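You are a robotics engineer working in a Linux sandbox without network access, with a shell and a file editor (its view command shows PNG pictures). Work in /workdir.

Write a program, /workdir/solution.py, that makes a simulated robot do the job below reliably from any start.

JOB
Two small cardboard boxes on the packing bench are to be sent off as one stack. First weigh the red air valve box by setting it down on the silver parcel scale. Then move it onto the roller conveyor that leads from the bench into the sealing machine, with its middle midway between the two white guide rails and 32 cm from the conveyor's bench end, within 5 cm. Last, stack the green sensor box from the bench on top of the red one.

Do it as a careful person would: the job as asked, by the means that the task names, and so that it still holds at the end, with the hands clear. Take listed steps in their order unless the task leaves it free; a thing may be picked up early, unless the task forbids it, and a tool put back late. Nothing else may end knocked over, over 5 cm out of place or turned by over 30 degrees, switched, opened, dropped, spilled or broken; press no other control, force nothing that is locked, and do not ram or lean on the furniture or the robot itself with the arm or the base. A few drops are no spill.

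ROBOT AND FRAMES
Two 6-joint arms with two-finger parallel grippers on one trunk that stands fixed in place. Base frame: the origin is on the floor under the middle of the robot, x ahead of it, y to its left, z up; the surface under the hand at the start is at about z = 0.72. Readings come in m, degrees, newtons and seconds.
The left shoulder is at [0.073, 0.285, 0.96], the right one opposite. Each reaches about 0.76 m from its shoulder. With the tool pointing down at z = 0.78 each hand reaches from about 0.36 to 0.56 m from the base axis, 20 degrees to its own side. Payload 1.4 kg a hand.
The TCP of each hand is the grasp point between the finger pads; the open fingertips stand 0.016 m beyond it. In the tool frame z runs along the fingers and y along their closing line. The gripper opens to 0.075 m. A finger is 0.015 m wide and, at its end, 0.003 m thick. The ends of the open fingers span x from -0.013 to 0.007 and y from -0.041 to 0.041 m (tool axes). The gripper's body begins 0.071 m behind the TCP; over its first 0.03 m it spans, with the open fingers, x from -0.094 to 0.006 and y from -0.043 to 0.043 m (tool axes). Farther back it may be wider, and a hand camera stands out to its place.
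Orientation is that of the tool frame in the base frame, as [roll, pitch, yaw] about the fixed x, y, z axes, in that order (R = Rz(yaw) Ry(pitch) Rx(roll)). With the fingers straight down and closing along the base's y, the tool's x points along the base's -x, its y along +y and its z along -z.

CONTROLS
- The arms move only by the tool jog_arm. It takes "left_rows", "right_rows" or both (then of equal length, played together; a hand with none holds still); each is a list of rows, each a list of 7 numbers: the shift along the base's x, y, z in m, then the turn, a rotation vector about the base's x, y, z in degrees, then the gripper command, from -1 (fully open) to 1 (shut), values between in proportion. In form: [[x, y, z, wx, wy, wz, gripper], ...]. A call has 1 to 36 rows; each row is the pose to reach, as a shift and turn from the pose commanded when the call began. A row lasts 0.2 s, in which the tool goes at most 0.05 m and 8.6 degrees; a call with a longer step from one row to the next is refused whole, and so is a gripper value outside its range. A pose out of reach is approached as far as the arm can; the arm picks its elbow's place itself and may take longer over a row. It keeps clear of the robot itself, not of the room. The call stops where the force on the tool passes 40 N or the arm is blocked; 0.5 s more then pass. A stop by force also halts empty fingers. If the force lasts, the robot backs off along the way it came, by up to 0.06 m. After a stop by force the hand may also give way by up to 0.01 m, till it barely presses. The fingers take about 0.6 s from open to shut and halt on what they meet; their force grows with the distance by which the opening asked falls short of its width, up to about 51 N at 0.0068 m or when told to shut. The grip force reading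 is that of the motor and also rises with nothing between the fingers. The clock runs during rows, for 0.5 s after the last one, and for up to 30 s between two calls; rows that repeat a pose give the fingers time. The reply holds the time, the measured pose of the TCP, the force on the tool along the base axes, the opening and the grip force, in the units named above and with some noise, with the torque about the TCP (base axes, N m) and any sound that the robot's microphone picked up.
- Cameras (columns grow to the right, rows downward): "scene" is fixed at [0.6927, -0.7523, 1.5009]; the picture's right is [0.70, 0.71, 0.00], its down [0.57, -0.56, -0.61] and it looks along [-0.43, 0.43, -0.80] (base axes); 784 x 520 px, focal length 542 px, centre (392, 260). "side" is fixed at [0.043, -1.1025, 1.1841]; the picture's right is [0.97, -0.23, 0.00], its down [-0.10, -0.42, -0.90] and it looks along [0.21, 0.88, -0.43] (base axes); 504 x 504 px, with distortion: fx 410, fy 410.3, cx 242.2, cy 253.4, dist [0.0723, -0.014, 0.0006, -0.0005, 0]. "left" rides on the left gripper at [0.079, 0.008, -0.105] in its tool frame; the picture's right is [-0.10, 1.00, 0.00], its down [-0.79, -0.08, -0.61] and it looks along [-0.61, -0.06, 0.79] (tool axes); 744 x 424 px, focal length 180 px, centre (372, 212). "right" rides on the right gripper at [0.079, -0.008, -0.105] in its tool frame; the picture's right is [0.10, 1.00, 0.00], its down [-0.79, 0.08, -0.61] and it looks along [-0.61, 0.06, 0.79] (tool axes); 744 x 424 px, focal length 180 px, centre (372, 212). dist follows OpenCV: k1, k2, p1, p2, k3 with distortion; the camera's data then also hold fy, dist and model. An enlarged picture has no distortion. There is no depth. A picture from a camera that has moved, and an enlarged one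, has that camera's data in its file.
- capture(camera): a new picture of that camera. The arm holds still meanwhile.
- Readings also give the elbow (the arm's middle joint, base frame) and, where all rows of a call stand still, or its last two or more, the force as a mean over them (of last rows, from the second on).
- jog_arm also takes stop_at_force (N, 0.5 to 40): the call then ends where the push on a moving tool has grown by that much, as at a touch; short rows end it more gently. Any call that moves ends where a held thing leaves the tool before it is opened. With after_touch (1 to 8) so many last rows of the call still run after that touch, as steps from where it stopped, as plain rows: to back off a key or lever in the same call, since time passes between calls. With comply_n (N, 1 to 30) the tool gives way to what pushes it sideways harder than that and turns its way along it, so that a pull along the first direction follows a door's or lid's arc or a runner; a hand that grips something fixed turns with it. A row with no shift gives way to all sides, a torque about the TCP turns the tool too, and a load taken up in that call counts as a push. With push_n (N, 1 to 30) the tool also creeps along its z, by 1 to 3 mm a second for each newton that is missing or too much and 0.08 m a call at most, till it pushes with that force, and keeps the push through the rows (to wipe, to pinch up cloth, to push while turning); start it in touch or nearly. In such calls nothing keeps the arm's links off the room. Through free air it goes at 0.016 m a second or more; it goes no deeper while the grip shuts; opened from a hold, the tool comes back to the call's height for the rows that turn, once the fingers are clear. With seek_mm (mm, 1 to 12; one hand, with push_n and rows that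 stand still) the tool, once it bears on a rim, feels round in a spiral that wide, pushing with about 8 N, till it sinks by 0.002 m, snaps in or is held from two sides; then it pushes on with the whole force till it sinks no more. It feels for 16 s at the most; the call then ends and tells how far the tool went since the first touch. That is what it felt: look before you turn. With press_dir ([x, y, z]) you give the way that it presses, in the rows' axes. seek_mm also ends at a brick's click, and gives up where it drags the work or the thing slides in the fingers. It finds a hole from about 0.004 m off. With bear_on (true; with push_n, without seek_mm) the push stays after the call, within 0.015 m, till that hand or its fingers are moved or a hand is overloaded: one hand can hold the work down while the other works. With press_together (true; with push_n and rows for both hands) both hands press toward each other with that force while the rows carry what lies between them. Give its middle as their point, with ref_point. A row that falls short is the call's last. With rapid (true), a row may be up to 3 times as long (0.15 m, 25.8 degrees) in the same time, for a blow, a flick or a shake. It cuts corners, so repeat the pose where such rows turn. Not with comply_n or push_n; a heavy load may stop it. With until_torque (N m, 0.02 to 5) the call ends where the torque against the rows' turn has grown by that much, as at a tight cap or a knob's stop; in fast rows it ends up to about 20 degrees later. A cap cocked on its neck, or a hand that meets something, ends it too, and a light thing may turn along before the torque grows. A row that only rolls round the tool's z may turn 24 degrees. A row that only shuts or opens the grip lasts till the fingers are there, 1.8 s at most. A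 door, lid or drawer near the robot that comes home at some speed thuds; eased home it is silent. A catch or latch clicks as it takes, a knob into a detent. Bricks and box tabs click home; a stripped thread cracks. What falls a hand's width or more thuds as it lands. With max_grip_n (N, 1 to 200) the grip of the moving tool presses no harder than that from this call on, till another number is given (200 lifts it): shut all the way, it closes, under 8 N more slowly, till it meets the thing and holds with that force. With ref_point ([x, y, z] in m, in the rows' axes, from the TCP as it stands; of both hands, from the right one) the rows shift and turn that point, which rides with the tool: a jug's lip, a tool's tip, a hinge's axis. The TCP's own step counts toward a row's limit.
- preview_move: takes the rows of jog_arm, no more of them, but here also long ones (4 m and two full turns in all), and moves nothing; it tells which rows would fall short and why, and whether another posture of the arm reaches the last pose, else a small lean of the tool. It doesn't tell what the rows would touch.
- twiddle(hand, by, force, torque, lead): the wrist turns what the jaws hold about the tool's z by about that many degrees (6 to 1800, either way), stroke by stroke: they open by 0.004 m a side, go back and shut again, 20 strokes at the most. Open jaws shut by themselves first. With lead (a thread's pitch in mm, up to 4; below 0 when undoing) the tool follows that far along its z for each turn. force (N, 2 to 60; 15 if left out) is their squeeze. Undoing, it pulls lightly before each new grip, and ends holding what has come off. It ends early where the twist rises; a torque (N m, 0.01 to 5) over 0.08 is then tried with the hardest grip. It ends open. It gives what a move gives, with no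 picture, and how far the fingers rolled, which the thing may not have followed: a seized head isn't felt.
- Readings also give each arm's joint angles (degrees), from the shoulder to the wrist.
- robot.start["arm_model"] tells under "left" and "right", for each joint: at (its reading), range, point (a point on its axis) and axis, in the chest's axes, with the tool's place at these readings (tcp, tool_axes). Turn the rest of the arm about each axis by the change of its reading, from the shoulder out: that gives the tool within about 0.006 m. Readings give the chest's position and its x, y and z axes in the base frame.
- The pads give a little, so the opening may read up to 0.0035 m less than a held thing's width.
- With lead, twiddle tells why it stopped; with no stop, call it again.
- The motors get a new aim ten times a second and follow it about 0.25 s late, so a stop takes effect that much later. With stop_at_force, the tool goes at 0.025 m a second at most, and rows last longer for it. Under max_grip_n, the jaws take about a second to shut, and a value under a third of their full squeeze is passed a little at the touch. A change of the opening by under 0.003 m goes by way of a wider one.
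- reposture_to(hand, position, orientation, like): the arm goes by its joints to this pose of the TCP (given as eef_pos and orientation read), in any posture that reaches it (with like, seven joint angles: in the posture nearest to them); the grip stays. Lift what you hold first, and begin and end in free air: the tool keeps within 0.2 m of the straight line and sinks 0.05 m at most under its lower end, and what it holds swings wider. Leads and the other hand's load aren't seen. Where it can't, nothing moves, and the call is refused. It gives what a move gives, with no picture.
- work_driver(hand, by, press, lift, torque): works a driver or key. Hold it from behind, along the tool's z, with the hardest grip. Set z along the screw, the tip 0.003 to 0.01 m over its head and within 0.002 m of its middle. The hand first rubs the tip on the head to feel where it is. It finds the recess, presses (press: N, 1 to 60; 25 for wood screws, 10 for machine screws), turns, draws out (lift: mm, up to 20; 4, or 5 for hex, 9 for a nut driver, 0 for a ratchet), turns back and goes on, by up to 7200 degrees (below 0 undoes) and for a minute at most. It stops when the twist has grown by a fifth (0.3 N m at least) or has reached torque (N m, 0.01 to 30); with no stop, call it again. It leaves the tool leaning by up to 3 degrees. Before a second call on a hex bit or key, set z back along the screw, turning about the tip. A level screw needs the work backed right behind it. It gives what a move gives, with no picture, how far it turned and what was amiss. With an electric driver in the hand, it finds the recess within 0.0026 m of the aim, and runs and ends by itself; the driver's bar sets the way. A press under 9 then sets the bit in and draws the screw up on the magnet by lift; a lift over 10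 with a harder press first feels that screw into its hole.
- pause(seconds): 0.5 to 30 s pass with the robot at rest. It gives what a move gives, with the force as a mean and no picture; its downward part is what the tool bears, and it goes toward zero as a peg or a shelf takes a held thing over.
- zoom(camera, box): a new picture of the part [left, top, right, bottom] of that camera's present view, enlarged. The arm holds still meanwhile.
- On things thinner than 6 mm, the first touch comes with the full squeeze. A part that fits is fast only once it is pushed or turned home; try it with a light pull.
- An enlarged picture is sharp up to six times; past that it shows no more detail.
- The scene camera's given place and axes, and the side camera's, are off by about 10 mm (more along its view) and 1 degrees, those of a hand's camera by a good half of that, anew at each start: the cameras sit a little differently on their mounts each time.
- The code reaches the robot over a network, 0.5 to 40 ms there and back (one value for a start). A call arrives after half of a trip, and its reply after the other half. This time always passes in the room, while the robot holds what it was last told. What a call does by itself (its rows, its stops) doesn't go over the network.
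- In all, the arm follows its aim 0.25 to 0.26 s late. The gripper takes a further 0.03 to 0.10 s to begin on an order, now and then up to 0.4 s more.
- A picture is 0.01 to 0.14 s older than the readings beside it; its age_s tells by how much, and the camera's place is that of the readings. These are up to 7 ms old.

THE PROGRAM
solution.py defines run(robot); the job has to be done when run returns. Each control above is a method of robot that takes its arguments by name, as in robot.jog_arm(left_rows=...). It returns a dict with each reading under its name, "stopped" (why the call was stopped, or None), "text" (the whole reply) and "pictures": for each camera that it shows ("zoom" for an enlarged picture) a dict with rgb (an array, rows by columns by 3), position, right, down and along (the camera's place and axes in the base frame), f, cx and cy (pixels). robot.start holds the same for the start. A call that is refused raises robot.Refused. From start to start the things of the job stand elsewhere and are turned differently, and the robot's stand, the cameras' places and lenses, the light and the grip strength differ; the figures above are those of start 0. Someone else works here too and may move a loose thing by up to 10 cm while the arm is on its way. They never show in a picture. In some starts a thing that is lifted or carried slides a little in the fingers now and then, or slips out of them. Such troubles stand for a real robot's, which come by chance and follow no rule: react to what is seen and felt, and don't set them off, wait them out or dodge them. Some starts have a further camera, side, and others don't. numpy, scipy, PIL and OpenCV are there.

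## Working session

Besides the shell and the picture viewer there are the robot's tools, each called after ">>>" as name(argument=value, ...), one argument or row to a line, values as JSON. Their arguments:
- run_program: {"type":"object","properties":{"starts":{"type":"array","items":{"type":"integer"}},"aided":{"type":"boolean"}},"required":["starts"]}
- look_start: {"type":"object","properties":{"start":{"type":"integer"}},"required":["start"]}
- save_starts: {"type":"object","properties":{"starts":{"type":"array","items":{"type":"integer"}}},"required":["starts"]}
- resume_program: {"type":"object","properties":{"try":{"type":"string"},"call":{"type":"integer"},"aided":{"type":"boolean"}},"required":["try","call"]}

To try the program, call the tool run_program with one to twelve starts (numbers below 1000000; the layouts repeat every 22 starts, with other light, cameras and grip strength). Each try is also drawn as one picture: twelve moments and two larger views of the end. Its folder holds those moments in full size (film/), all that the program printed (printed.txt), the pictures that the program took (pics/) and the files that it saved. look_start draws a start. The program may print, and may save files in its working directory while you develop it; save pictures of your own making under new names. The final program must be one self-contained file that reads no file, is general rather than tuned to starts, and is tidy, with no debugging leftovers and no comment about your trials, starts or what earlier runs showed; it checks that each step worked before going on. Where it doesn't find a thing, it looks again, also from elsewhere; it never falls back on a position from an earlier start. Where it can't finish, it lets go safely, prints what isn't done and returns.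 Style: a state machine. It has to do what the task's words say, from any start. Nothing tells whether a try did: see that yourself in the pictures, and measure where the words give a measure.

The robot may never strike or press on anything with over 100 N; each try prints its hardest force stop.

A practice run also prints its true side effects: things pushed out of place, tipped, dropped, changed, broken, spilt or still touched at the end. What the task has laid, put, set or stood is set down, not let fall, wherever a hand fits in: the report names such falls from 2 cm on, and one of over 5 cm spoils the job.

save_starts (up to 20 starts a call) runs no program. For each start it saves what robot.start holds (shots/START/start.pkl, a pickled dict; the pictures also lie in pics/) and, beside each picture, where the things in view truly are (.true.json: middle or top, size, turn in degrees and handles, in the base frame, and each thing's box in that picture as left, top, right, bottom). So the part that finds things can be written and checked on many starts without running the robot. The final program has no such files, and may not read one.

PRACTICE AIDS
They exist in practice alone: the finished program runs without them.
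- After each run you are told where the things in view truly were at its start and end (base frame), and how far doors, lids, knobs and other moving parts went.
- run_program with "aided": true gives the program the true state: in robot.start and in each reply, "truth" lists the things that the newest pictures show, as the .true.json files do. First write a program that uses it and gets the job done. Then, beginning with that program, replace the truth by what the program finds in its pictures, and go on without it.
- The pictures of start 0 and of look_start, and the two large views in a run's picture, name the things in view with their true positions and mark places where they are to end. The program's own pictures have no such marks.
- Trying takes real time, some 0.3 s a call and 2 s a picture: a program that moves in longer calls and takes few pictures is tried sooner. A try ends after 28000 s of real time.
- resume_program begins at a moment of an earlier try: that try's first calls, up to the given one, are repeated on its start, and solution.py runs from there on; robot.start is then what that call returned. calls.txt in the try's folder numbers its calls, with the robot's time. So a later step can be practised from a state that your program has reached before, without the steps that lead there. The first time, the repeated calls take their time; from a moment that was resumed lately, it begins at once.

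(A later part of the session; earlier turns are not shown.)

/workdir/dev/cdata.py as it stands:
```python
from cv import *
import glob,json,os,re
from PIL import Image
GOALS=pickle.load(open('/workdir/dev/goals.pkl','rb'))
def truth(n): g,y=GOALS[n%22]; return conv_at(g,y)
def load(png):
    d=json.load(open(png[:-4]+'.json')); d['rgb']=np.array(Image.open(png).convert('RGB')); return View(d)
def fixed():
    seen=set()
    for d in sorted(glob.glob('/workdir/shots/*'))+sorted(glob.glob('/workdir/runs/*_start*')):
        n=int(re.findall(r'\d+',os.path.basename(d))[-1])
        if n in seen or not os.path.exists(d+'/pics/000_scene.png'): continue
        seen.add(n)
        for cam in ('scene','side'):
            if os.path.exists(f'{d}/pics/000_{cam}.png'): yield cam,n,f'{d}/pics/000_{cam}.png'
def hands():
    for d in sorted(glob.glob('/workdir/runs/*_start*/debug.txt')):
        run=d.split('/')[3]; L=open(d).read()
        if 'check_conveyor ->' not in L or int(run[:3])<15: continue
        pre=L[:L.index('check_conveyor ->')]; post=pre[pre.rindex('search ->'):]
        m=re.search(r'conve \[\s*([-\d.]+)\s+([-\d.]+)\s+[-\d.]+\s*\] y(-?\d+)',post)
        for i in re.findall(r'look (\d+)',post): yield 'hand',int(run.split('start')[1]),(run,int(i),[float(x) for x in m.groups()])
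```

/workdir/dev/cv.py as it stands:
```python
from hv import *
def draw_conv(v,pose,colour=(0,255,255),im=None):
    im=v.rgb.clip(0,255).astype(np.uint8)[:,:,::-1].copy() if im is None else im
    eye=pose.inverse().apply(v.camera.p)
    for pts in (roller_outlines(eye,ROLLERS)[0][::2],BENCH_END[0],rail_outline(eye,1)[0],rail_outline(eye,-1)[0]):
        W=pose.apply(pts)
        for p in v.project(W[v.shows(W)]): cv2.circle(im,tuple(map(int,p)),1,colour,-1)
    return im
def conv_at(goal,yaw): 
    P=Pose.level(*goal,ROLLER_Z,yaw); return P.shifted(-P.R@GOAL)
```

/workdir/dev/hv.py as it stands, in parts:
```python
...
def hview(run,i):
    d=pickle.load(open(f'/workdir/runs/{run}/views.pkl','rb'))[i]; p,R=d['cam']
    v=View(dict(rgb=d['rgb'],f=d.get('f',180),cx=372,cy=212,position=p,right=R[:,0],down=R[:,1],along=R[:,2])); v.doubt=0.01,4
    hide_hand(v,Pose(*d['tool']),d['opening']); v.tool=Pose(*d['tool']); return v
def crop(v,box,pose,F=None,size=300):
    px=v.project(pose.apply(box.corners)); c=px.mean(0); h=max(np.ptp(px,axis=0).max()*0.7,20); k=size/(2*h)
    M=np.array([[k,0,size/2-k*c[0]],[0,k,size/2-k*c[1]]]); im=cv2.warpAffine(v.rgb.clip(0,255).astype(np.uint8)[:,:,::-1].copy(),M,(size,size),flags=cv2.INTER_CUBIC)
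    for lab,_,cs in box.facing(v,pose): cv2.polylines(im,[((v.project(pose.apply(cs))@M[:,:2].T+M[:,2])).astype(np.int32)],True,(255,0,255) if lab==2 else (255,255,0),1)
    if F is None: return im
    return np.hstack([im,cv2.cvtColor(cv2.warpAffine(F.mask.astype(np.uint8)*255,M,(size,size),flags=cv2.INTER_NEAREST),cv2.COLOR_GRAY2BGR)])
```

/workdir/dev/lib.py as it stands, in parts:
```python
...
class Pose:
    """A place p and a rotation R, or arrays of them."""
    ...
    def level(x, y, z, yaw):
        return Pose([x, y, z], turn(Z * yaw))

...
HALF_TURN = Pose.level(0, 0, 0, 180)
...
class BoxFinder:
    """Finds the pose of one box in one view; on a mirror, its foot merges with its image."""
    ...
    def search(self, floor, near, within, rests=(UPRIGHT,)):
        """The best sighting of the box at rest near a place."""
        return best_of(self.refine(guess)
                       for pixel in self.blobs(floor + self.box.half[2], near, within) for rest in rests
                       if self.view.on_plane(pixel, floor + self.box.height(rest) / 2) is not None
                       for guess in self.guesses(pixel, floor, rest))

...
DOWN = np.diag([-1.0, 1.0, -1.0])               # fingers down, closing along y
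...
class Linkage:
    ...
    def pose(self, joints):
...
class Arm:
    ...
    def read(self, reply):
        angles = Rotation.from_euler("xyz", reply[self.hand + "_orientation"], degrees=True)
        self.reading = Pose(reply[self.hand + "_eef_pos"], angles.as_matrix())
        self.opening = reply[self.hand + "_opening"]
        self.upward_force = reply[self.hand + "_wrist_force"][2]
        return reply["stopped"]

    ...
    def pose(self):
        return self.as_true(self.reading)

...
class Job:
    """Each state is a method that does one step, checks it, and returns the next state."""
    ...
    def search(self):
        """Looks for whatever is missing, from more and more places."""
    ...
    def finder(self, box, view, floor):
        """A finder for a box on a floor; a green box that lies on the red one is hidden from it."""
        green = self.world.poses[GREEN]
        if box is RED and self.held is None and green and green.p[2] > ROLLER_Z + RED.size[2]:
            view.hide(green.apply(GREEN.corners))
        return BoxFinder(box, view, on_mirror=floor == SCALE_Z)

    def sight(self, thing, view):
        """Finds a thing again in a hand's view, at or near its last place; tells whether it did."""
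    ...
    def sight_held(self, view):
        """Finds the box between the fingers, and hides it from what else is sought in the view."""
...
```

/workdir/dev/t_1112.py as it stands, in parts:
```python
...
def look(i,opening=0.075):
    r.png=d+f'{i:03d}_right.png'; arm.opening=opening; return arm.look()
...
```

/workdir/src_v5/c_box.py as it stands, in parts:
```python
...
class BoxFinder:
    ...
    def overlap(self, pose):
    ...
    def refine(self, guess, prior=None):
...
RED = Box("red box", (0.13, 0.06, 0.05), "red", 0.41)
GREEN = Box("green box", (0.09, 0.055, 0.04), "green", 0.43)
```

```bash
cd /workdir; awk '$1>=228 && $1<=262' runs/035_start1112/calls.txt | tr '\n' ';'; cat >> dev/t_1112.py <<'EOF'
job=Job(r); job.arm=arm; W=job.world; W.poses.update({'conveyor':truth(1112),'scale':Pose.level(0.58,-0.482,0.74,0)})
ims=[]
for i in (127,157):
    arm.tilt=np.array([-0.2,0.8,0]); arm.sag=0.001; W.poses[RED]=Pose.level(0.115,-0.618,0.745,-1); job.box=GREEN; job.held=Pose([-0.002,0,0.002],DOWN@HALF_TURN.R); W.poses[GREEN]=Pose.level(.5,-.2,.742,0)
    v=look(i,0.054); job.sight_held(v); F=job.finder(RED,v,0.72); s=F.refine(W.poses[RED]); print(i,'held',job.held.p*1000,'refine',s.pose.p*1000,s.pose.lean,s.quality,'overlap',F.overlap(W.poses[RED]))
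    print('  sight',job.sight(RED,v),W.poses[RED].p*1000,W.poses[RED].lean,arm.tilt,arm.sag)
    ims.append(crop(v,RED,W.poses[RED],F,400))
cv2.imwrite('dev/s1.png',np.vstack(ims))
EOF
python dev/t_1112.py | tail -4; cat src/c_box.py
```

```text
228 313.5 s jog_arm;229 313.5 s capture;230 316.3 s jog_arm;231 317.0 s jog_arm;232 319.7 s jog_arm;233 322.0 s jog_arm;234 322.9 s jog_arm;235 324.4 s jog_arm;236 326.9 s jog_arm;237 328.0 s pause;238 328.0 s capture;239 335.8 s jog_arm;240 335.8 s capture;241 338.4 s jog_arm;242 338.4 s capture;243 339.8 s jog_arm;244 340.5 s jog_arm;245 341.2 s jog_arm;246 341.2 s capture;247 343.2 s jog_arm;248 343.9 s jog_arm;249 344.6 s jog_arm;250 345.3 s jog_arm;251 346.9 s pause;252 348.0 s jog_arm;253 349.9 s jog_arm;254 351.4 s pause;255 352.5 s jog_arm;256 354.4 s jog_arm;257 357.2 s jog_arm;258 357.2 s capture;259 360.2 s jog_arm;260 360.2 s capture;261 360.3 s capture;262 360.3 s capture;127 held [-2.  0.  2.] refine [ 115.8 -631.1  741.3] 7.450484097736496 0.575366568914956 overlap 0.678826481374252
  sight True [ 117.1 -642.1  729.7] 14.354449918288282 [-0.2  0.8  0. ] 0.001
157 held [-2.  0.  2.] refine [ 118.2 -618.1  754.5] 1.768247928031732 0.9183624610964808 overlap 0.7284998911386893
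  sight True [ 117.4 -615.4  745. ] 0.0 [-0.2  2.6  0. ] 0.007289007680301051
# --------------------------------------------------------------------------------------- boxes

WHITE, COLOUR = 1, 2
UPRIGHT = np.eye(3)
FALLEN = [turn(spin) for spin in (X * 90, X * -90, X * 180, Y * 90, Y * -90)]
WEDGED = [turn(axis * angle) @ rest     # with an edge down between two rollers
          for axis, rest in ((X, UPRIGHT), (Y, UPRIGHT), (Y, FALLEN[0]))
          for angle in range(45, 360, 90)]


class Box:
    """A white box with a coloured bottom, coloured ends, and a band along its top and each side."""

    def __init__(self, name, size, channel, top_band):
        self.name, self.size, self.channel = name, np.array(size), channel
        a, b, c = self.half = self.size / 2
        self.corners = np.array(list(itertools.product((-a, a), (-b, b), (-c, c))))
        band, side = top_band * b, 0.3 * c
        self.patches = [
            (COLOUR, Z, rectangle([0, b - band, c], a * X, band * Y)),
            (WHITE, Z, rectangle([0, -band, c], a * X, (b - band) * Y)),
            (COLOUR, -Z, rectangle([0, 0, -c], a * X, b * Y))]
        for s in (-1, 1):
            self.patches += [
                (COLOUR, s * X, rectangle([s * a, 0, 0], b * Y, c * Z)),
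                (COLOUR, s * Y, rectangle([0, s * b, c - side], a * X, side * Z)),
                (WHITE, s * Y, rectangle([0, s * b, -side], a * X, (c - side) * Z))]

    def height(self, R):
        return float(np.abs(R[2]) @ self.size)

    def resting(self, pose):
        """The box's frame with z up and x along the longer level side, and its half sizes there."""
        up = np.argmax(np.abs(pose.R[2]))
        x, z = pose.R[:, 1 if up == 0 else 0], pose.R[:, up] * np.sign(pose.R[2, up])
        frame = Pose(pose.p, np.array([x, np.cross(z, x), z]).T)
        return frame, np.abs(frame.R.T @ pose.R) @ self.half

    def chroma(self, view):
        """How strongly each pixel has the box's colour, and how much it takes to be sure of that."""
        r, g, b = cv2.split(cv2.GaussianBlur(view.rgb, (0, 0), 0.6))
        if self.channel == "red":
            return np.maximum(r - g - np.abs(g - b), 0), np.minimum(0.17 * (r + g) + 4, 45)
        return np.maximum(np.minimum(g - r, 1.6 * (g - b)), 0), np.minimum(0.11 * (r + g) + 4, 19)

    def facing(self, view, pose, least=0.0):
        """The patches that are turned toward the camera, by at least that cosine."""
        eye = pose.inverse().apply(view.camera.p)
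        return [patch for patch in self.patches if patch[1] @ unit(eye - patch[2].mean(axis=0)) > least]

    def draw(self, view, pose, shape, corner=(0, 0), scale=1.0):
        """The labels WHITE and COLOUR in a window of the picture."""
        labels = np.zeros(shape, np.uint8)
        for label, _, corners in sorted(self.facing(view, pose), key=lambda patch: patch[0]):
            pixels = (view.project(pose.apply(corners)) - corner + 0.5) * scale - 0.5
            cv2.fillConvexPoly(labels, (np.clip(pixels, -2e4, 2e4) * 16).astype(np.int32), label,
                               shift=4)
        return labels


class BoxFinder:
    """Finds the pose of one box in one view; on a mirror, its foot merges with its image."""

    def __init__(self, box, view, on_mirror=False):
        self.box, self.view, self.on_mirror = box, view, on_mirror
        self.hidden, self.turn_doubt = view.hidden, 2 if on_mirror else np.inf
        self.chroma, sure = box.chroma(view)
        self.mask, self.tinted = (      # white lettering pales a band or cuts holes in it
            ndimage.binary_fill_holes(ndimage.binary_closing(self.chroma > least, np.ones((3, 3))))
            & ~self.hidden for least in (sure, 0.3 * sure))

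    def overlap(self, pose):
        pixels = self.view.project(pose.apply(self.box.corners))
        pad = 0.15 * np.ptp(pixels, axis=0).max()
        low = np.clip(pixels.min(axis=0) - pad, 0, self.view.size).astype(int)
        high = np.clip(pixels.max(axis=0) + pad, 0, self.view.size).astype(int)
        if min(high - low) < 4:
            return 0.0
        step = max(1, int(max(high - low) / 120))
        window = np.s_[low[1]:high[1]:step, low[0]:high[0]:step]
        seen = self.mask[window]
        frame = seen.shape, low - (step - 1) / 2, 1 / step
        labels = self.box.draw(self.view, pose, *frame)
        if self.on_mirror:
            image = self.box.draw(self.view, pose.shifted(-self.box.height(pose.R) * Z), *frame)
            seen = seen & ((labels > 0) | (image == 0))
        drawn = (labels == COLOUR) & ~self.hidden[window]
        common = np.count_nonzero(drawn & self.tinted[window])
        return min(common, 3 * np.count_nonzero(drawn & seen)) / max(np.count_nonzero(drawn | seen), 1)

    def measure(self, pose, reach):
        view = self.view
        labels = self.box.draw(view, pose, self.mask.shape)
        for label, _, corners in self.box.facing(view, pose, 0.08):
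            points, outward = outline_points(view, pose, corners, 4)
            keep = view.shows(pose.apply(points), 4)
            if self.on_mirror and label == COLOUR:
                keep &= points[:, 2] > 0.001 - self.box.half[2]
            points, outward = points[keep], outward[keep]
            pixels = view.project(pose.apply(points))
            u, v = np.rint(pixels + 2 * outward).astype(int).T
            keep = (labels[v, u] < label) & ~self.hidden[v, u]
            if not keep.any():
                continue
            points, outward, pixels = points[keep], outward[keep], pixels[keep]
            if label == COLOUR:
                offsets, drop = find_edges(self.chroma, pixels, outward, reach)
                weights = np.clip((drop - 3) / 12, 0, 1)
            else:
                offsets, drop = find_edges(view.grey, pixels, outward, min(reach, 4), "step")
                weights = np.clip((drop - 2) / 12, 0, 1) * (0.5 if reach <= 4 else 0.11)
            yield points, outward, offsets, weights

    def refine(self, guess, prior=None):
        prior = prior or resting_prior(guess, *self.view.doubt, self.turn_doubt)
        extent = np.ptp(self.view.project(guess.apply(self.box.corners)), axis=0).max()
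        reaches = [max(share * extent, 3) for share in (0.12, 0.08, 0.05, 0.03, 0.02)] + [3]
        pose, agreement = fit_edges(self.view, guess, self.measure, reaches, prior)
        if flat_distance(pose.p, guess.p) > self.box.size[0]:
            return Sighting(guess, 0.0)
        return Sighting(pose, self.overlap(pose) * agreement)

    def propped(self, sighting):
        """The sighting with its tilt set free, if that fits better: the box may lean on something."""
        free = sighting
        for _ in range(2 if 0.2 < sighting.quality < 0.93 else 0):
            free = self.refine(free.pose, resting_prior(free.pose, 0.02, 12, self.turn_doubt))
        return free if free.quality > sighting.quality + 0.04 else sighting

    def blobs(self, z, near, within):
        """Pixel centres of the groups of coloured spots that may belong to the box."""
        count, _, stats, centres = cv2.connectedComponentsWithStats(self.mask.astype(np.uint8))
        spots = []
        for i in range(1, count):
            place = self.view.on_plane(centres[i], z)
            if place is not None and flat_distance(place, near) < within:
                area = stats[i, cv2.CC_STAT_AREA] * (self.view.depth(place) / self.view.f) ** 2
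                if 1e-4 < area < 0.08:
                    spots.append((stats[i, cv2.CC_STAT_AREA], centres[i], place))
        groups = []
        for area, centre, place in sorted(spots, key=lambda spot: -spot[0]):
            for group in groups:
                if flat_distance(place, group[0][2]) < 0.7 * self.box.size[0]:
                    group.append((area, centre, place))
                    break
            else:
                groups.append([(area, centre, place)])
        return [np.average([s[1] for s in g], 0, [s[0] for s in g]) for g in groups[:5]]

    def guesses(self, pixel, floor, rest):
        """The best poses, by overlap, of a box that rests on a floor and shows at a pixel."""
        view, z = self.view, floor + self.box.height(rest) / 2
        first = view.on_plane(pixel, z)
        scale = min(1.0, 36 * view.depth(first) / (view.f * self.box.size[0]))
        corner = pixel - 56 / scale
        shrink = np.array([[scale, 0, 0], [0, scale, 0]])
        shrink[:, 2] = (0.5 - corner) * scale - 0.5
        seen, visible = (cv2.warpAffine(cv2.blur(image.astype(np.float32), (int(1 / scale),) * 2),
                                        shrink, (112, 112)) for image in (self.mask, ~self.hidden))
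        ranked = []
        for yaw in range(0, 360, 10):
            pose, score = Pose(first, turn(Z * yaw) @ rest), 0.0
            for slack in (20, 8):
                drawn = self.box.draw(view, pose, seen.shape, corner, scale) == COLOUR
                drawn = drawn[slack:-slack, slack:-slack].astype(np.float32)
                common = cv2.matchTemplate(seen, drawn, cv2.TM_CCORR)
                either = cv2.matchTemplate(visible, drawn, cv2.TM_CCORR) + seen.sum() - common
                _, score, _, shift = cv2.minMaxLoc(common / np.maximum(either, 1))
                place = view.on_plane(view.project(pose.p) + (np.array(shift) - slack) / scale, z)
                pose = pose if place is None else Pose(place, pose.R)
            ranked.append((score, pose))
        peaks = [r for i, r in enumerate(ranked)
                 if r[0] >= max(ranked[i - 1][0], ranked[(i + 1) % len(ranked)][0], 0.15)]
        return [pose for _, pose in sorted(peaks, key=lambda r: -r[0])[:4]]

    def search(self, floor, near, within, rests=(UPRIGHT,)):
        """The best sighting of the box at rest near a place."""
        return best_of(self.refine(guess)
                       for pixel in self.blobs(floor + self.box.half[2], near, within) for rest in rests
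                       if self.view.on_plane(pixel, floor + self.box.height(rest) / 2) is not None
                       for guess in self.guesses(pixel, floor, rest))

    def in_hand(self, tool, expected):
        """The best sighting of the box between the pads, where it may have slid or swung."""
        def between_pads(pose):
            held = tool.inverse() @ pose
            return np.array([held.p[1] / 0.002, *np.degrees(held.R @ across)[[0, 2]] / 1.5,
                             *(pose.p - expected.p) / 0.02])

        across = np.rint(expected.R.T @ tool.R[:, 1])
        sighting = self.refine(expected, between_pads)
        if sighting.quality > 0.7:
            return sighting
        slid = [expected.turned(turn(tool.R[:, 1] * angle), tool.p).shifted(tool.R @ [x, 0, z])
                for angle in range(-45, 46, 15) for x in np.arange(-0.03, 0.031, 0.01)
                for z in np.arange(-0.01, 0.031, 0.01)]
        likely = sorted(slid, key=self.overlap)[-6:]
        return best_of([sighting] + [self.refine(pose, between_pads) for pose in likely])


RED = Box("red box", (0.13, 0.06, 0.05), "red", 0.41)
GREEN = Box("green box", (0.09, 0.055, 0.04), "green", 0.43)
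```

View /workdir/dev/s1.png

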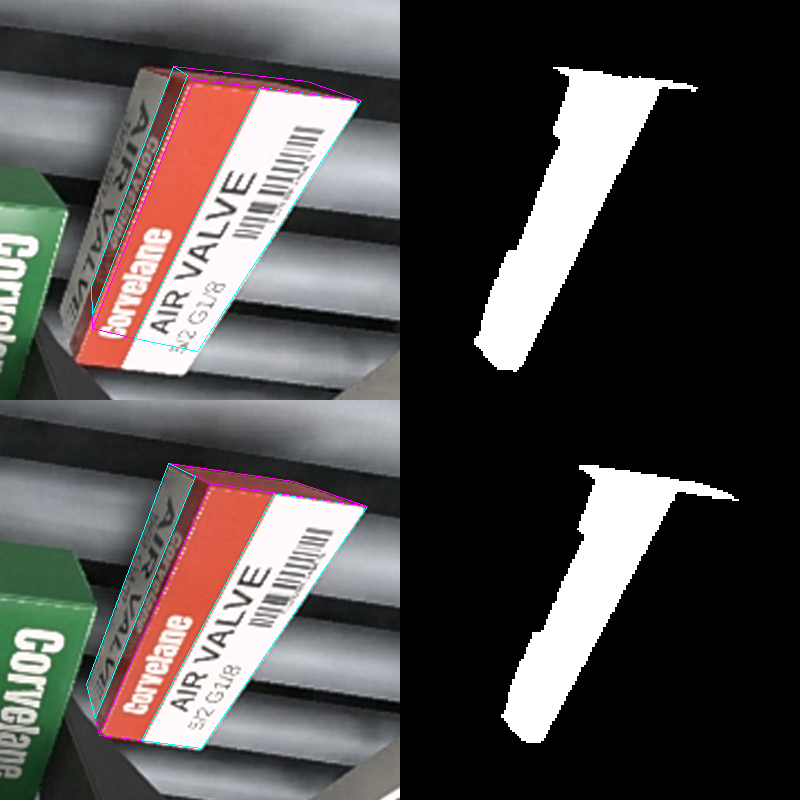

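```bash
cd /workdir; cat > dev/t_g1.py <<'EOF'
from cdata import *
np.set_printoptions(precision=1)
num=lambda s:np.array([float(x) for x in re.findall(r'-?\d+\.?\d*',s)])
rows=[];weak=[];ns=0
for d in sorted(glob.glob('runs/0[23]*_start*/debug.txt')):
    run=d.split('/')[1]
    if int(run[:3])<21: continue
    L=open(d).read().split('\n'); V=pickle.load(open(f'runs/{run}/views.pkl','rb'))
    for i,l in enumerate(L):
        m=re.match(r'\s+sight True (red|green).* l(\d+).* q \[(.*?)\]',l)
        if m:
            ns+=1; q=num(m[3])
            if q[1]<70: weak.append((run,m[1],int(m[2]),q,next(x for x in L[i:] if '->' in x)[:28]))
        if l.startswith('approach -> grasp'):
            j=i+1; seq=[]
            while '->' not in L[j] and not re.match(r'\s+held',L[j]) and j<len(L)-1: seq.append(L[j]); j+=1
            looks=[k for k,s in enumerate(seq) if ' look ' in s]
            if not looks: continue
            k=looks[0]; vi=int(re.search(r'look (\d+)',seq[k])[1]); s=next((x for x in seq[k:] if 'sight True' in x),None)
            if s is None: continue
            p=num(re.search(r'\[(.*?)\]',s)[1]); tp,tR=V[vi]['tool']; off=tR.T@(p-tp*1000)
            jogs=[x for x in seq[k+1:(looks[1] if len(looks)>1 else len(seq))] if 'jog' in x]
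            if not jogs: continue
            P=[num(re.search(r'p \[(.*?)\]',x)[1]) for x in jogs]; F=[num(re.search(r'F \[(.*?)\]',x)[1])[2] for x in jogs]
            f0=num(re.search(r'F \[(.*?)\]',[x for x in seq[:k] if 'jog' in x][-1])[1])[2]
            ok=len(looks)>1
            rows.append((run,s.split()[2][:3],off[1],ok,len(jogs),np.linalg.norm(P[0]-P[-1]),F[0]-f0,max(F)-f0,L[j][:30],[round(x[2]) for x in P]))
print(ns,'sights, weak',len(weak))
for w in weak: print(*w)
a=np.array([abs(r[2]) for r in rows]); print(len(rows),'offset pct',np.percentile(a,[50,75,90,97,100]))
print('first-call lag',np.percentile([r[5] for r in rows if r[3]],[50,90,99,100]),'force rise',np.percentile([r[6] for r in rows if r[3]],[1,50,90,99,100]))
for r in rows:
    if not r[3] or abs(r[2])>7 or r[5]>9: print(r[0],r[1],round(r[2],1),*r[3:5],*np.round(r[5:8],1),r[8].strip(),r[9])
EOF
python dev/t_g1.py
```

```text
1750 sights, weak 75
021_start1012 green 11 [64.9 67.6] approach -> choose 
021_start1012 green 0 [52.5 69.9] approach -> choose 
021_start1012 green 0 [67.2 68.7] approach -> grasp hold [-0. 
022_start1037 red 0 [62.1 62.1] grasp -> carry 
022_start1038 green 0 [68.6 69.2] grasp -> choose 
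022_start1043 green 0 [61.5 62.3] draw_nearer -> choose 
022_start1043 green 0 [66.7 69.8] draw_nearer -> choose 
022_start1043 green 0 [66.  66.7] draw_nearer -> choose 
022_start1043 green 0 [68.  69.1] draw_nearer -> choose 
022_start1043 green 0 [69.1 69.1] draw_nearer -> choose 
022_start1046 green 0 [69.4 69.4] draw_nearer -> choose 
022_start1047 red 0 [60.6 60.6] grasp -> carry 
022_start1048 green 0 [69.6 69.6] approach -> grasp hold [ 0. 
022_start1048 green 0 [66.9 66.9] finish -> None red b [  77.3
023_start11 green 90 [11.4 68.4] approach -> choose 
023_start18 red 90 [31.7 66.2] approach -> choose 
023_start18 red 90 [69.7 69.7] recover -> choose 
023_start18 red 90 [ 4.4 63.2] approach -> choose 
023_start18 red 96 [59.  63.8] approach -> grasp hold [-25.
023_start18 red 100 [54. 54.] recover -> choose 
023_start18 red 99 [36.9 67.1] approach -> choose 
023_start18 red 102 [39.8 57.3] approach -> choose 
023_start18 red 102 [54.6 54.6] approach -> grasp hold [-25.
023_start18 red 0 [29.4 60.2] grasp -> choose 
023_start18 red 0 [46.8 51.9] grasp -> choose 
023_start7 green 7 [65.8 67.3] finish -> choose red b [  30
025_start11 green 90 [ 4.6 64.4] approach -> choose 
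025_start11 green 95 [56.4 56.7] draw_nearer -> choose 
025_start11 green 96 [59.4 60.3] draw_nearer -> choose 
025_start11 green 97 [67.  67.6] draw_nearer -> choose 
025_start18 green 0 [65.5 69.9] grasp -> carry 
025_start7 green 0 [68.8 69. ] approach -> grasp hold [-0. 
025_start7 green 83 [52.9 56.3] approach -> draw_nearer drag
025_start7 green 83 [54.7 57.9] approach -> draw_nearer drag
026_start0 green 0 [12.4 67.1] approach -> grasp hold [-0. 
026_start0 green 5 [67.6 67.6] grasp -> carry 
026_start11 green 97 [57.4 60.8] draw_nearer -> choose 
026_start11 green 98 [56.4 56.4] draw_nearer -> choose 
026_start11 green 99 [69.3 69.3] draw_nearer -> look_again 
026_start11 green 99 [28.4 65.9] draw_nearer -> look_again 
026_start11 green 90 [59.5 65. ] draw_nearer -> look_again 
026_start11 green 94 [ 3.  53.8] approach -> choose 
026_start3 red 0 [59.1 59.1] grasp -> carry 
026_start3 green 0 [67.1 67.1] grasp -> carry 
026_start7 green 0 [68.7 68.8] approach -> grasp hold [-0. 
027_start1050 red 0 [66.3 66.3] grasp -> carry 
027_start1050 red 0 [45.4 46.3] grasp -> carry 
027_start1050 red 13 [48.2 64. ] carry -> set_down 
027_start1050 red 12 [45.2 60.9] carry -> set_down 
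027_start1054 red 0 [67.6 67.6] grasp -> regrip 
027_start1054 red 0 [47.7 49.5] grasp -> regrip 
027_start1054 red 0 [68.3 69.5] grasp -> carry 
027_start1054 red 0 [49.4 50.2] grasp -> carry 
027_start1054 red 0 [52.1 53.5] grasp -> carry 
027_start1054 green 0 [69.4 69.5] grasp -> carry 
027_start1054 red 0 [53.8 53.9] carry -> set_down 
027_start1056 green 0 [61.5 61.5] approach -> grasp hold [-0. 
027_start1059 green 0 [ 0.3 60.1] grasp -> choose 
027_start1059 green 0 [ 8.8 60.1] grasp -> choose 
027_start1061 red 0 [56.1 56.1] grasp -> carry 
027_start1068 green 6 [64.5 64.5] draw_nearer -> choose 
027_start1070 green 0 [67.6 68. ] draw_nearer -> choose 
027_start1071 green 7 [64.7 65.3] finish -> choose red b [  85
028_start1091 red 0 [57. 57.] grasp -> choose 
028_start1091 red 0 [53.1 53.1] grasp -> choose 
028_start1091 red 0 [56.1 56.9] grasp -> choose 
028_start1091 red 0 [54.1 56.9] grasp -> choose 
028_start1091 red 9 [50.7 56.6] grasp -> choose 
028_start1091 red 9 [53.2 58.5] grasp -> choose 
028_start1091 red 0 [55.  56.9] grasp -> choose 
028_start1091 red 7 [51.6 57.1] grasp -> choose 
028_start1091 red 0 [49.2 50.1] grasp -> carry 
028_start1094 red 0 [55.2 55.2] grasp -> carry 
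028_start1094 red 0 [60.2 60.2] grasp -> carry 
033_start1045 red 0 [53.1 56.9] finish -> None red b [  18.2
341 offset pct [ 1.7  3.3  5.1 48.3 86.4]
first-call lag [ 3.7 11.8 19.  28.9] force rise [-4.7  0.8  3.   4.5  6. ]
021_start1000 red 2.5 True 2 11.0 0.7 2.9 held [ 0.7 -0.7  4.2] [-0.1 [760, 751]
021_start1011 red -55.9 True 2 16.0 -4.4 -4.4 grasp -> choose [874, 889]
021_start1012 gre 59.0 True 2 21.5 -3.8 0.1 grasp -> choose [877, 898]
021_start1013 gre -8.4 True 3 15.8 3.0 3.8 held [-3.9  0.3  5.5] [ -0. [765, 751, 750]
022_start1037 gre 34.7 True 1 0.0 -3.1 -3.1 grasp -> choose [872]
022_start1038 gre -62.8 True 1 0.0 -2.3 -2.3 grasp -> choose [884]
022_start1041 red -0.1 True 3 13.1 2.1 3.1 held [ 0.6  0.6 -2. ] [-0.6 [775, 763, 763]
022_start1042 red 0.1 True 4 13.0 3.4 3.4 held [ 0.9 -0.5  2.1] [-1.3 [782, 768, 768, 770]
022_start1042 gre -48.5 True 1 0.0 -2.2 -2.2 grasp -> choose [887]
022_start1043 red -0.7 False 6 95.1 14.9 28.2 recover -> choose [788, 785, 786, 787, 865, 881]
022_start1046 red -14.2 True 1 0.0 -2.5 -2.5 grasp -> choose [882]
022_start1046 red -1.0 True 2 19.2 2.7 2.7 held [ 3.9 -0.7 -1.9] [0.2 [786, 768]
022_start1047 red 74.3 True 1 0.0 -0.5 -0.5 grasp -> choose [888]
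022_start1048 red -0.6 True 2 15.7 3.9 3.9 held [ 0.1  0.5 -3. ] [0.1 [780, 765]
022_start1049 red 20.4 True 1 0.0 -5.8 -5.8 grasp -> choose [884]
023_start18 red 5.6 True 3 28.9 -3.2 -3.2 held [-10.4  -1.   26.5] [- [791, 795, 814]
023_start18 red -1.2 False 8 122.4 9.8 30.2 recover -> choose [790, 789, 787, 785, 785, 790, 790, 878]
023_start18 red 0.6 False 4 107.1 25.6 27.0 recover -> choose [788, 788, 838, 880]
023_start18 red 7.9 True 1 0.0 -4.6 -4.6 grasp -> choose [888]
023_start4 red 0.1 True 2 9.4 3.0 3.0 held [-1.2 -0.7 -1.4] [-0.4 [753, 745]
023_start4 gre -2.4 True 2 11.2 4.0 4.0 held [ 0.2  0.7 41.9] [89.8 [773, 764]
023_start7 red 0.7 True 2 11.8 1.8 2.8 held [-2.3  0.4 -3.2] [-0.3 [775, 764]
023_start7 gre -2.6 True 4 10.0 3.2 3.2 held [-2.1 -0.2  2.9] [-0.7 [752, 743, 744, 743]
025_start11 red -66.4 True 1 0.0 -2.0 -2.0 grasp -> choose [880]
025_start18 red 1.1 True 4 12.3 3.9 4.9 held [-13.4   1.   20.4] [ [818, 804, 805, 806]
025_start18 red 0.1 True 4 17.3 4.4 4.4 held [-0.8  0.2 -1.8] [-0.6 [778, 758, 761, 762]
025_start4 red -0.8 True 3 13.5 4.3 4.3 held [ 0.5 -0.7  0.5] [-0.3 [758, 744, 746]
025_start4 red 1.9 True 2 13.9 4.4 4.5 held [-1.9 -0.5  0.3] [0.3 [757, 749]
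025_start4 gre 11.4 True 1 0.0 -0.5 -0.5 grasp -> choose [890]
025_start7 gre -5.2 True 2 13.4 2.9 3.5 held [-1.4 -0.4  1.5] [-0.9 [755, 744]
026_start0 gre -7.9 True 2 4.7 1.4 2.1 held [-2.3  0.7  2.3] [1.3 [758, 754]
026_start10 red -1.8 True 3 13.3 4.2 4.2 held [ 1.  -0.4 -0.4] [ 0.2 [779, 768, 766]
026_start10 gre -8.5 True 1 0.0 -3.4 -3.4 grasp -> choose [877]
026_start10 gre -1.7 True 4 12.8 3.3 3.3 held [-3.   0.2 14. ] [-89. [776, 763, 763, 764]
026_start10 gre -5.2 True 2 14.3 3.1 4.5 held [-2.3  0.   4. ] [-0.7 [761, 747]
026_start11 gre -2.2 True 2 11.3 3.0 3.0 held [-1.4 -0.2  2.8] [-1.1 [758, 747]
026_start21 red 4.0 True 2 11.1 6.0 6.0 held [-2.   0.2 -0.4] [-0.2 [760, 752]
026_start3 gre 0.6 True 4 10.5 1.1 1.7 grasp -> choose [756, 753, 748, 746]
026_start7 gre -3.4 True 2 14.4 3.2 4.0 held [-0.8 -0.2  3.9] [-1.1 [757, 744]
027_start1050 gre 0.9 True 2 12.4 3.5 3.5 held [6.5 0.2 2.7] [-0.7 30 [768, 756]
027_start1051 gre -3.4 True 3 11.0 0.9 3.7 held [-0.4  0.   1.2] [-0.8 [762, 757, 751]
027_start1054 red -17.2 True 1 0.0 -5.7 -5.7 grasp -> choose [879]
027_start1054 red -1.1 True 2 10.6 1.9 1.9 held [-1.8  0.5  1. ] [-0.1 [776, 767]
027_start1054 red 4.8 True 2 18.6 4.0 4.0 held [ 1.   0.2 -1.7] [ 0.2 [775, 757]
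027_start1058 red -62.6 True 2 18.3 -2.6 -1.7 grasp -> choose [868, 885]
027_start1058 red -2.7 True 2 16.9 2.8 2.8 held [ 0.6 -1.4 -1.5] [  0. [765, 750]
027_start1059 gre -59.6 True 2 16.3 -4.8 -2.5 grasp -> choose [869, 885]
027_start1068 red -2.1 True 2 12.6 3.7 3.7 held [ 2.4 -1.6 -0. ] [  0. [761, 749]
027_start1068 red -0.7 True 2 13.7 4.2 4.2 held [-2.5 -0.1  0.2] [  0. [783, 770]
027_start1070 red 2.2 True 2 11.8 3.2 3.2 held [-0.3  0.3 -0.5] [ 0.2 [758, 748]
027_start1071 gre -3.0 True 3 15.0 4.1 5.0 held [-1.2  0.3  5.3] [-0.2 [759, 742, 745]
028_start1082 red 9.9 True 1 0.0 -1.7 -1.7 grasp -> choose [876]
028_start1082 red -3.3 False 4 96.0 16.3 16.3 recover -> choose [804, 804, 851, 899]
028_start1084 gre -6.1 True 2 15.7 2.6 2.6 held [-2.4  0.4  5.5] [-1.1 [767, 752]
028_start1085 red 2.9 True 4 10.7 2.2 2.2 held [-2.6  0.4 -3. ] [ 0. [771, 762, 762, 763]
028_start1086 red 13.4 True 1 0.0 -2.2 -2.2 grasp -> choose [880]
028_start1088 red 86.4 True 2 17.5 -3.1 -3.1 grasp -> choose [871, 887]
028_start1088 red -0.4 True 4 16.7 2.6 2.6 held [-6.7  0.  19.3] [  0. [781, 765, 767, 765]
028_start1091 red -5.1 True 4 9.1 0.5 0.5 grasp -> choose [773, 764, 765, 765]
028_start1091 red -3.9 True 4 11.4 0.9 1.0 grasp -> choose [776, 762, 764, 767]
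028_start1091 red -4.4 True 4 10.5 0.0 0.1 held [-9.   0.3 -4.9] [-0. [775, 774, 769, 766]
028_start1094 red 0.0 True 4 24.3 4.1 4.1 held [-10.   -0.4  -6.8] [- [788, 774, 769, 764]
028_start1094 gre -2.4 True 2 11.9 0.8 0.8 held [-1.5 -0.1  3.4] [-1.1 [752, 742]
028_start1098 red -3.6 True 4 11.2 3.5 5.8 held [-1.8 -1.1 -2.4] [ 0.6 [772, 766, 762, 762]
028_start1098 gre 2.6 True 2 9.9 2.3 4.7 held [ 3.9 -0.2  4.1] [-0.4 [773, 763]
029_start1079 red -58.9 True 1 0.0 -4.9 -4.9 grasp -> choose [875]
029_start1085 red -43.5 True 2 16.9 -3.5 -3.5 grasp -> choose [874, 890]
029_start1091 gre 2.2 True 4 11.0 3.5 5.2 held [2.3 0.5 1.5] [ 0.  40 [769, 760, 760, 758]
031_start1105 red 59.8 True 1 0.0 -3.5 -3.5 grasp -> choose [878]
033_start1047 gre 4.2 True 4 10.7 1.3 3.2 held [-8.   0.3 -3. ] [-0.3 [761, 761, 760, 752]
033_start1104 gre 0.4 True 2 9.3 1.2 3.2 held [1.7 0.1 5.2] [ 0.3 10 [760, 750]
034_start1070 red -47.6 True 1 0.0 -2.5 -2.5 grasp -> choose [882]
034_start1070 red 2.7 False 4 97.9 16.2 17.7 recover -> choose [787, 787, 839, 885]
034_start1070 red -4.0 True 2 15.9 4.9 5.3 held [-0.3 -0.4 -0.7] [-0.1 [760, 746]
034_start1105 red 1.0 True 3 14.8 2.4 3.2 held [-0.1  0.7  0.2] [ 0.7 [758, 742, 744]
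036_start1112 red -3.4 False 4 98.7 16.1 16.3 recover -> choose [788, 788, 838, 885]
036_start1112 red -3.7 True 4 9.6 1.0 1.0 held [-0.1 -1.2  2.3] [ -0. [756, 746, 747, 750]
```

```bash
cd /workdir; python - <<'EOF'
import re
for run in ('022_start1043','028_start1082','034_start1070','036_start1112'):
    L=open(f'runs/{run}/debug.txt').read().split('\n')
    for i,l in enumerate(L):
        if l.startswith('approach -> grasp'):
            j=next(k for k in range(i+1,len(L)) if '->' in L[k])
            if L[j].startswith('recover') and not any('left the tool' in x or 'held' in x for x in L[i:j]):
                print('==',run); print('\n'.join(re.sub(' +',' ',x)[:140] for x in L[i-1:j+1]))
EOF
```

```text
== 022_start1043
 sight True red b [ 518.4 -258.9 747. ] y75 l0 q [88.3 99.7] tilt [ 0.3 -0.1 0. ] sag -1.6
approach -> grasp hold [-0. 0. 1.1] [ -0. 0. -20.]
 #8 jog r 5 p [ 516.6 -272.2 788.2] F [3.1 0. 0.4] o 75.0 0.0 
 #9 jog r 1 p [ 512.5 -268.9 781.5] F [-3.2 -0.4 -0.4] o 75.0 0.0 
 #10 jog r 1 p [ 514.5 -266.4 788.1] F [ 0.4 -0.1 -1.7] o 75.0 0.0 
 #11 jog r 1 p [ 516.2 -266.7 791.6] F [-0.4 0. -1.8] o 75.0 0.0 
 #12 look 2 r fq0.97
 sight True red b [ 518.9 -258.5 747. ] y75 l0 q [94. 94.] tilt [ 0.4 -0.2 0. ] sag -0.1
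 #13 jog r 8 p [ 524.6 -264.1 787.7] F [-0.7 -3.2 13.1] o 75.0 0.1 
 #14 jog r 1 p [ 525. -263.6 785.4] F [-5.3 -5. 26.4] o 75.0 0.1 
 #15 jog r 1 p [ 518.1 -263.3 786.4] F [-1.8 0.7 3. ] o 75.0 0.0 stopped in row 1 (right hand): the force on the tool passed its limit at 41
 #17 jog r 3 p [ 524. -263.6 786.6] F [-1.9 0.5 2.1] o 75.0 0.1 ['stops so far:1, the hardest at 41 N']
 #18 jog r 7 p [ 516.2 -280.8 865.1] F [ 3.7 0.6 -2.5] o 75.0 0.2 ['stops so far:1, the hardest at 41 N']
 #19 jog r 1 p [ 519.4 -283.1 880.7] F [-1.6 -0.3 -2.5] o 75.0 0.0 ['stops so far:1, the hardest at 41 N']
recover -> choose 
== 028_start1082
 sight True red b [ 422.8 -507.6 765. ] y45 l0 q [94.8 94.8] tilt [2.8 1.8 0. ] sag 1.9
approach -> grasp hold [-0. -0. -0.] [-180. 0. 0.]
 #45 jog r 4 p [ 423.1 -507.3 821.9] F [0.4 0. 2.7] o 74.8 0.0 
 #46 jog r 1 p [ 419.2 -504.7 807.8] F [-4.2 2.8 0.1] o 74.8 0.0 
 #47 jog r 1 p [ 424.2 -507.5 812.4] F [-6.5 4.3 1.3] o 74.8 0.1 
 #48 look 15 r fq0.96
 sight True red b [ 421.7 -507.9 765. ] y45 l0 q [89.7 91.9] tilt [2.6 0.7 0. ] sag 0.8
 #49 jog r 8 p [ 426.9 -510. 803.5] F [-6.3 3.2 17.6] o 75.1 1.0 
 #51 jog r 3 p [ 427.1 -509.8 803.5] F [-4.2 1.8 17.1] o 74.8 0.7 
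 #52 jog r 7 p [ 417.1 -506.1 850.9] F [-0.8 -0.2 -1.6] o 74.8 0.0 
 #53 jog r 2 p [ 423.3 -511.3 899.4] F [-1. 1.7 -1.6] o 74.8 0.1 
recover -> choose 
== 034_start1070
 sight True red b [ 467.1 -286.6 747. ] y93 l0 err[4.1 0.4 0. ] 1.9 tl0 q [99.9 99.9] tilt [ 1.8 -3.5 0. ] sag -0.7
approach -> grasp hold [-0. 0. -0.] [0. 0. 0.]
 #15 jog r 5 p [ 470.8 -284.6 791.1] F [1. 0.2 1.7] o 75.0 0.0 
 #16 jog r 1 p [ 462.6 -286.2 785.3] F [-5.9 -0.9 0.2] o 75.0 0.1 
 #17 jog r 1 p [ 465.3 -287. 787.3] F [-3.3 0. -1.1] o 75.0 0.2 
 #18 jog r 1 p [ 468.5 -286.9 791. ] F [-2.4 -0.1 -1. ] o 75.0 0.2 
 #19 look 5 r fq1.00
 sight True red b [ 464.3 -285.9 747. ] y93 l0 err[1.3 1.1 0. ] 1.8 tl0 q [99.8 99.8] tilt [ 1.7 -3. 0. ] sag 0.2
 #20 jog r 8 p [ 473.3 -286.3 787.1] F [ 1.6 1.9 15.2] o 75.0 0.0 
 #22 jog r 3 p [ 473.3 -286.3 787.1] F [ 3.3 2.4 16.7] o 75.0 0.1 
 #23 jog r 7 p [ 461.9 -287.1 839.1] F [ 0.7 0. -1.7] o 75.0 0.0 
 #24 jog r 1 p [ 472.8 -285.6 885. ] F [ 2.1 -0.2 -2.1] o 75.0 0.1 
recover -> choose 
== 036_start1112
 sight True red b [ 517.3 -243. 745.9] y105 l5 err[10.3 1. -1.1] -1.0 tl0 q [99.9 99.9] tilt [-0.9 -2.5 0. ] sag 2.6
approach -> grasp hold [-0. 0. 1.1] [180. 0. -20.]
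 #71 jog r 4 p [ 509.6 -233.6 796.5] F [ 5.1 1. -0.1] o 75.1 0.1 
 #72 jog r 1 p [ 510. -234.8 796.1] F [-1.4 -0.1 -0.7] o 75.1 0.0 
 #73 look 19 r fq0.96
 sight True red b [ 512.7 -245.3 746. ] y105 l5 err[ 5.7 -1.3 -1. ] -0.7 tl0 q [99.4 99.4] tilt [-0.9 -2.5 0. ] sag 2.6
 #74 jog r 8 p [ 517.6 -234.8 788.3] F [-0.1 3.1 15.4] o 75.1 0.1 
 #76 jog r 3 p [ 517.6 -234.9 788.3] F [-1.8 3.3 15.6] o 75.1 0.1 
 #77 jog r 7 p [ 496.7 -228. 837.9] F [ 1.7 -0.1 -2.6] o 75.1 0.1 
 #78 jog r 2 p [ 503.8 -220.8 885. ] F [ 0. -0.6 -2. ] o 75.1 0.1 
recover -> choose 
```

```bash
cd /workdir; cat src/f_fingers.py; cat > dev/t_w1.py <<'EOF'
from cdata import *
num=lambda s:np.array([float(x) for x in re.findall(r'-?\d+\.?\d*',s)])
ims=[]
for run,pick in (('027_start1050',(0,2,3)),('027_start1054',(1,5)),('028_start1091',(1,4,8)),('028_start1094',(0,)),('033_start1045',(0,)),('027_start1061',(0,)),('022_start1047',(0,))):
    L=open(f'runs/{run}/debug.txt').read().split('\n'); n=0
    for i,l in enumerate(L):
        m=re.match(r'\s+sight True red b \[(.*?)\] y(-?\d+) l(\d+).* q \[(.*?)\]',l)
        if m and num(m[4])[1]<70:
            if n in pick:
                vi=int(re.search(r'look (\d+)',next(x for x in L[i::-1] if ' look ' in x))[1]); v=hview(run,vi); F=BoxFinder(RED,v)
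                s=F.refine(Pose.level(*num(m[1])/1000,float(m[2]))); im=crop(v,RED,s.pose,F,250)
                cv2.putText(im,f'{run[-4:]} {vi} q{s.quality:.2f} ov{F.overlap(s.pose):.2f}',(253,14),0,0.5,(0,255,255),1); ims.append(im)
            n+=1
cv2.imwrite('dev/s1.png',np.vstack([np.hstack(ims[i:i+3]) for i in range(0,12,3)]))
EOF
python dev/t_w1.py
```

```text
# ------------------------------------------------------------------------------------- fingers

# The outline of a finger as its camera sees it: (tool x, distance from the pad, tool z).
FINGER_EDGE = np.array([
    [-42.5, 1, -33], [-33.5, 1, -19], [-23, 1, -2], [-13, 1, 10], [-8.5, 1, 15], [2.5, 1, 15.5],
    [3.5, 3, 15], [3.5, 7, -4], [3.5, 9, -13], [3.5, 14.5, -28], [3.5, 24, -50], [3.5, 26, -56]]) / 1000
FINGER_FOOT = np.array([[0.005, 0.025, -0.075], [-0.06, 0, -0.075], [-0.09, 0, -0.047]])
GRIPPER_FRONT = rectangle([-0.044, 0, -0.066], 0.05 * X, 0.046 * Y)


def on_finger(points, side, opening):
    return (points + [0, opening / 2, 0]) * [1, side, 1]


def hide_hand(view, tool, opening):
    """Marks the pixels of a hand camera's view that show its own gripper."""
    for side in (-1, 1):
        for part in (FINGER_EDGE[1:9], np.vstack([FINGER_EDGE[[0, 1, 8, 9, 10, 11]], FINGER_FOOT])):
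            view.hide(tool.apply(on_finger(part, side, opening)))
    view.hide(tool.apply(np.vstack([GRIPPER_FRONT, GRIPPER_FRONT - 0.08 * Z])))


def fit_fingers(view, opening):
    """The pose of the dark fingers in a view whose camera is given in the tool's frame."""
    points, outward = [], []
    for side in (-1, 1):
        edge = on_finger(FINGER_EDGE, side, opening)
        pixels = view.project(edge)
        for i in (0, 1, 2, 3, 6, 7, 8, 9):
            normal = side * unit(pixels[i + 1] - pixels[i])[::-1] * [1, -1]
            points += [edge[i] + share * (edge[i + 1] - edge[i]) for share in (0.1, 0.3, 0.5, 0.7, 0.9)]
            outward += [normal] * 5
    points, outward = np.array(points), np.array(outward)
    darkness = -60 * np.log(cv2.GaussianBlur(view.grey, (0, 0), 0.7) + 10)
    shifts = np.array(list(itertools.product(np.arange(-0.018, 0.0181, 0.0015), repeat=3)))
    pixels = view.project(points + shifts[:, None])
    contrast = View.sample(darkness, pixels - 2 * outward) - View.sample(darkness, pixels + 2 * outward)
    guess = Pose(shifts[np.argmax(np.clip(contrast, -15, 40).sum(axis=1))], np.eye(3))

    def measure(pose, reach):
        offsets, drop = find_edges(darkness, view.project(pose.apply(points)), outward, reach)
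        yield points, outward, offsets, np.clip((drop - 5) / 20, 0, 1)

    return Sighting(*fit_edges(view, guess, measure, (4, 3, 3),
                               lambda pose: np.append(rotvec(pose.R) / 0.3, pose.p / 0.01)))
```

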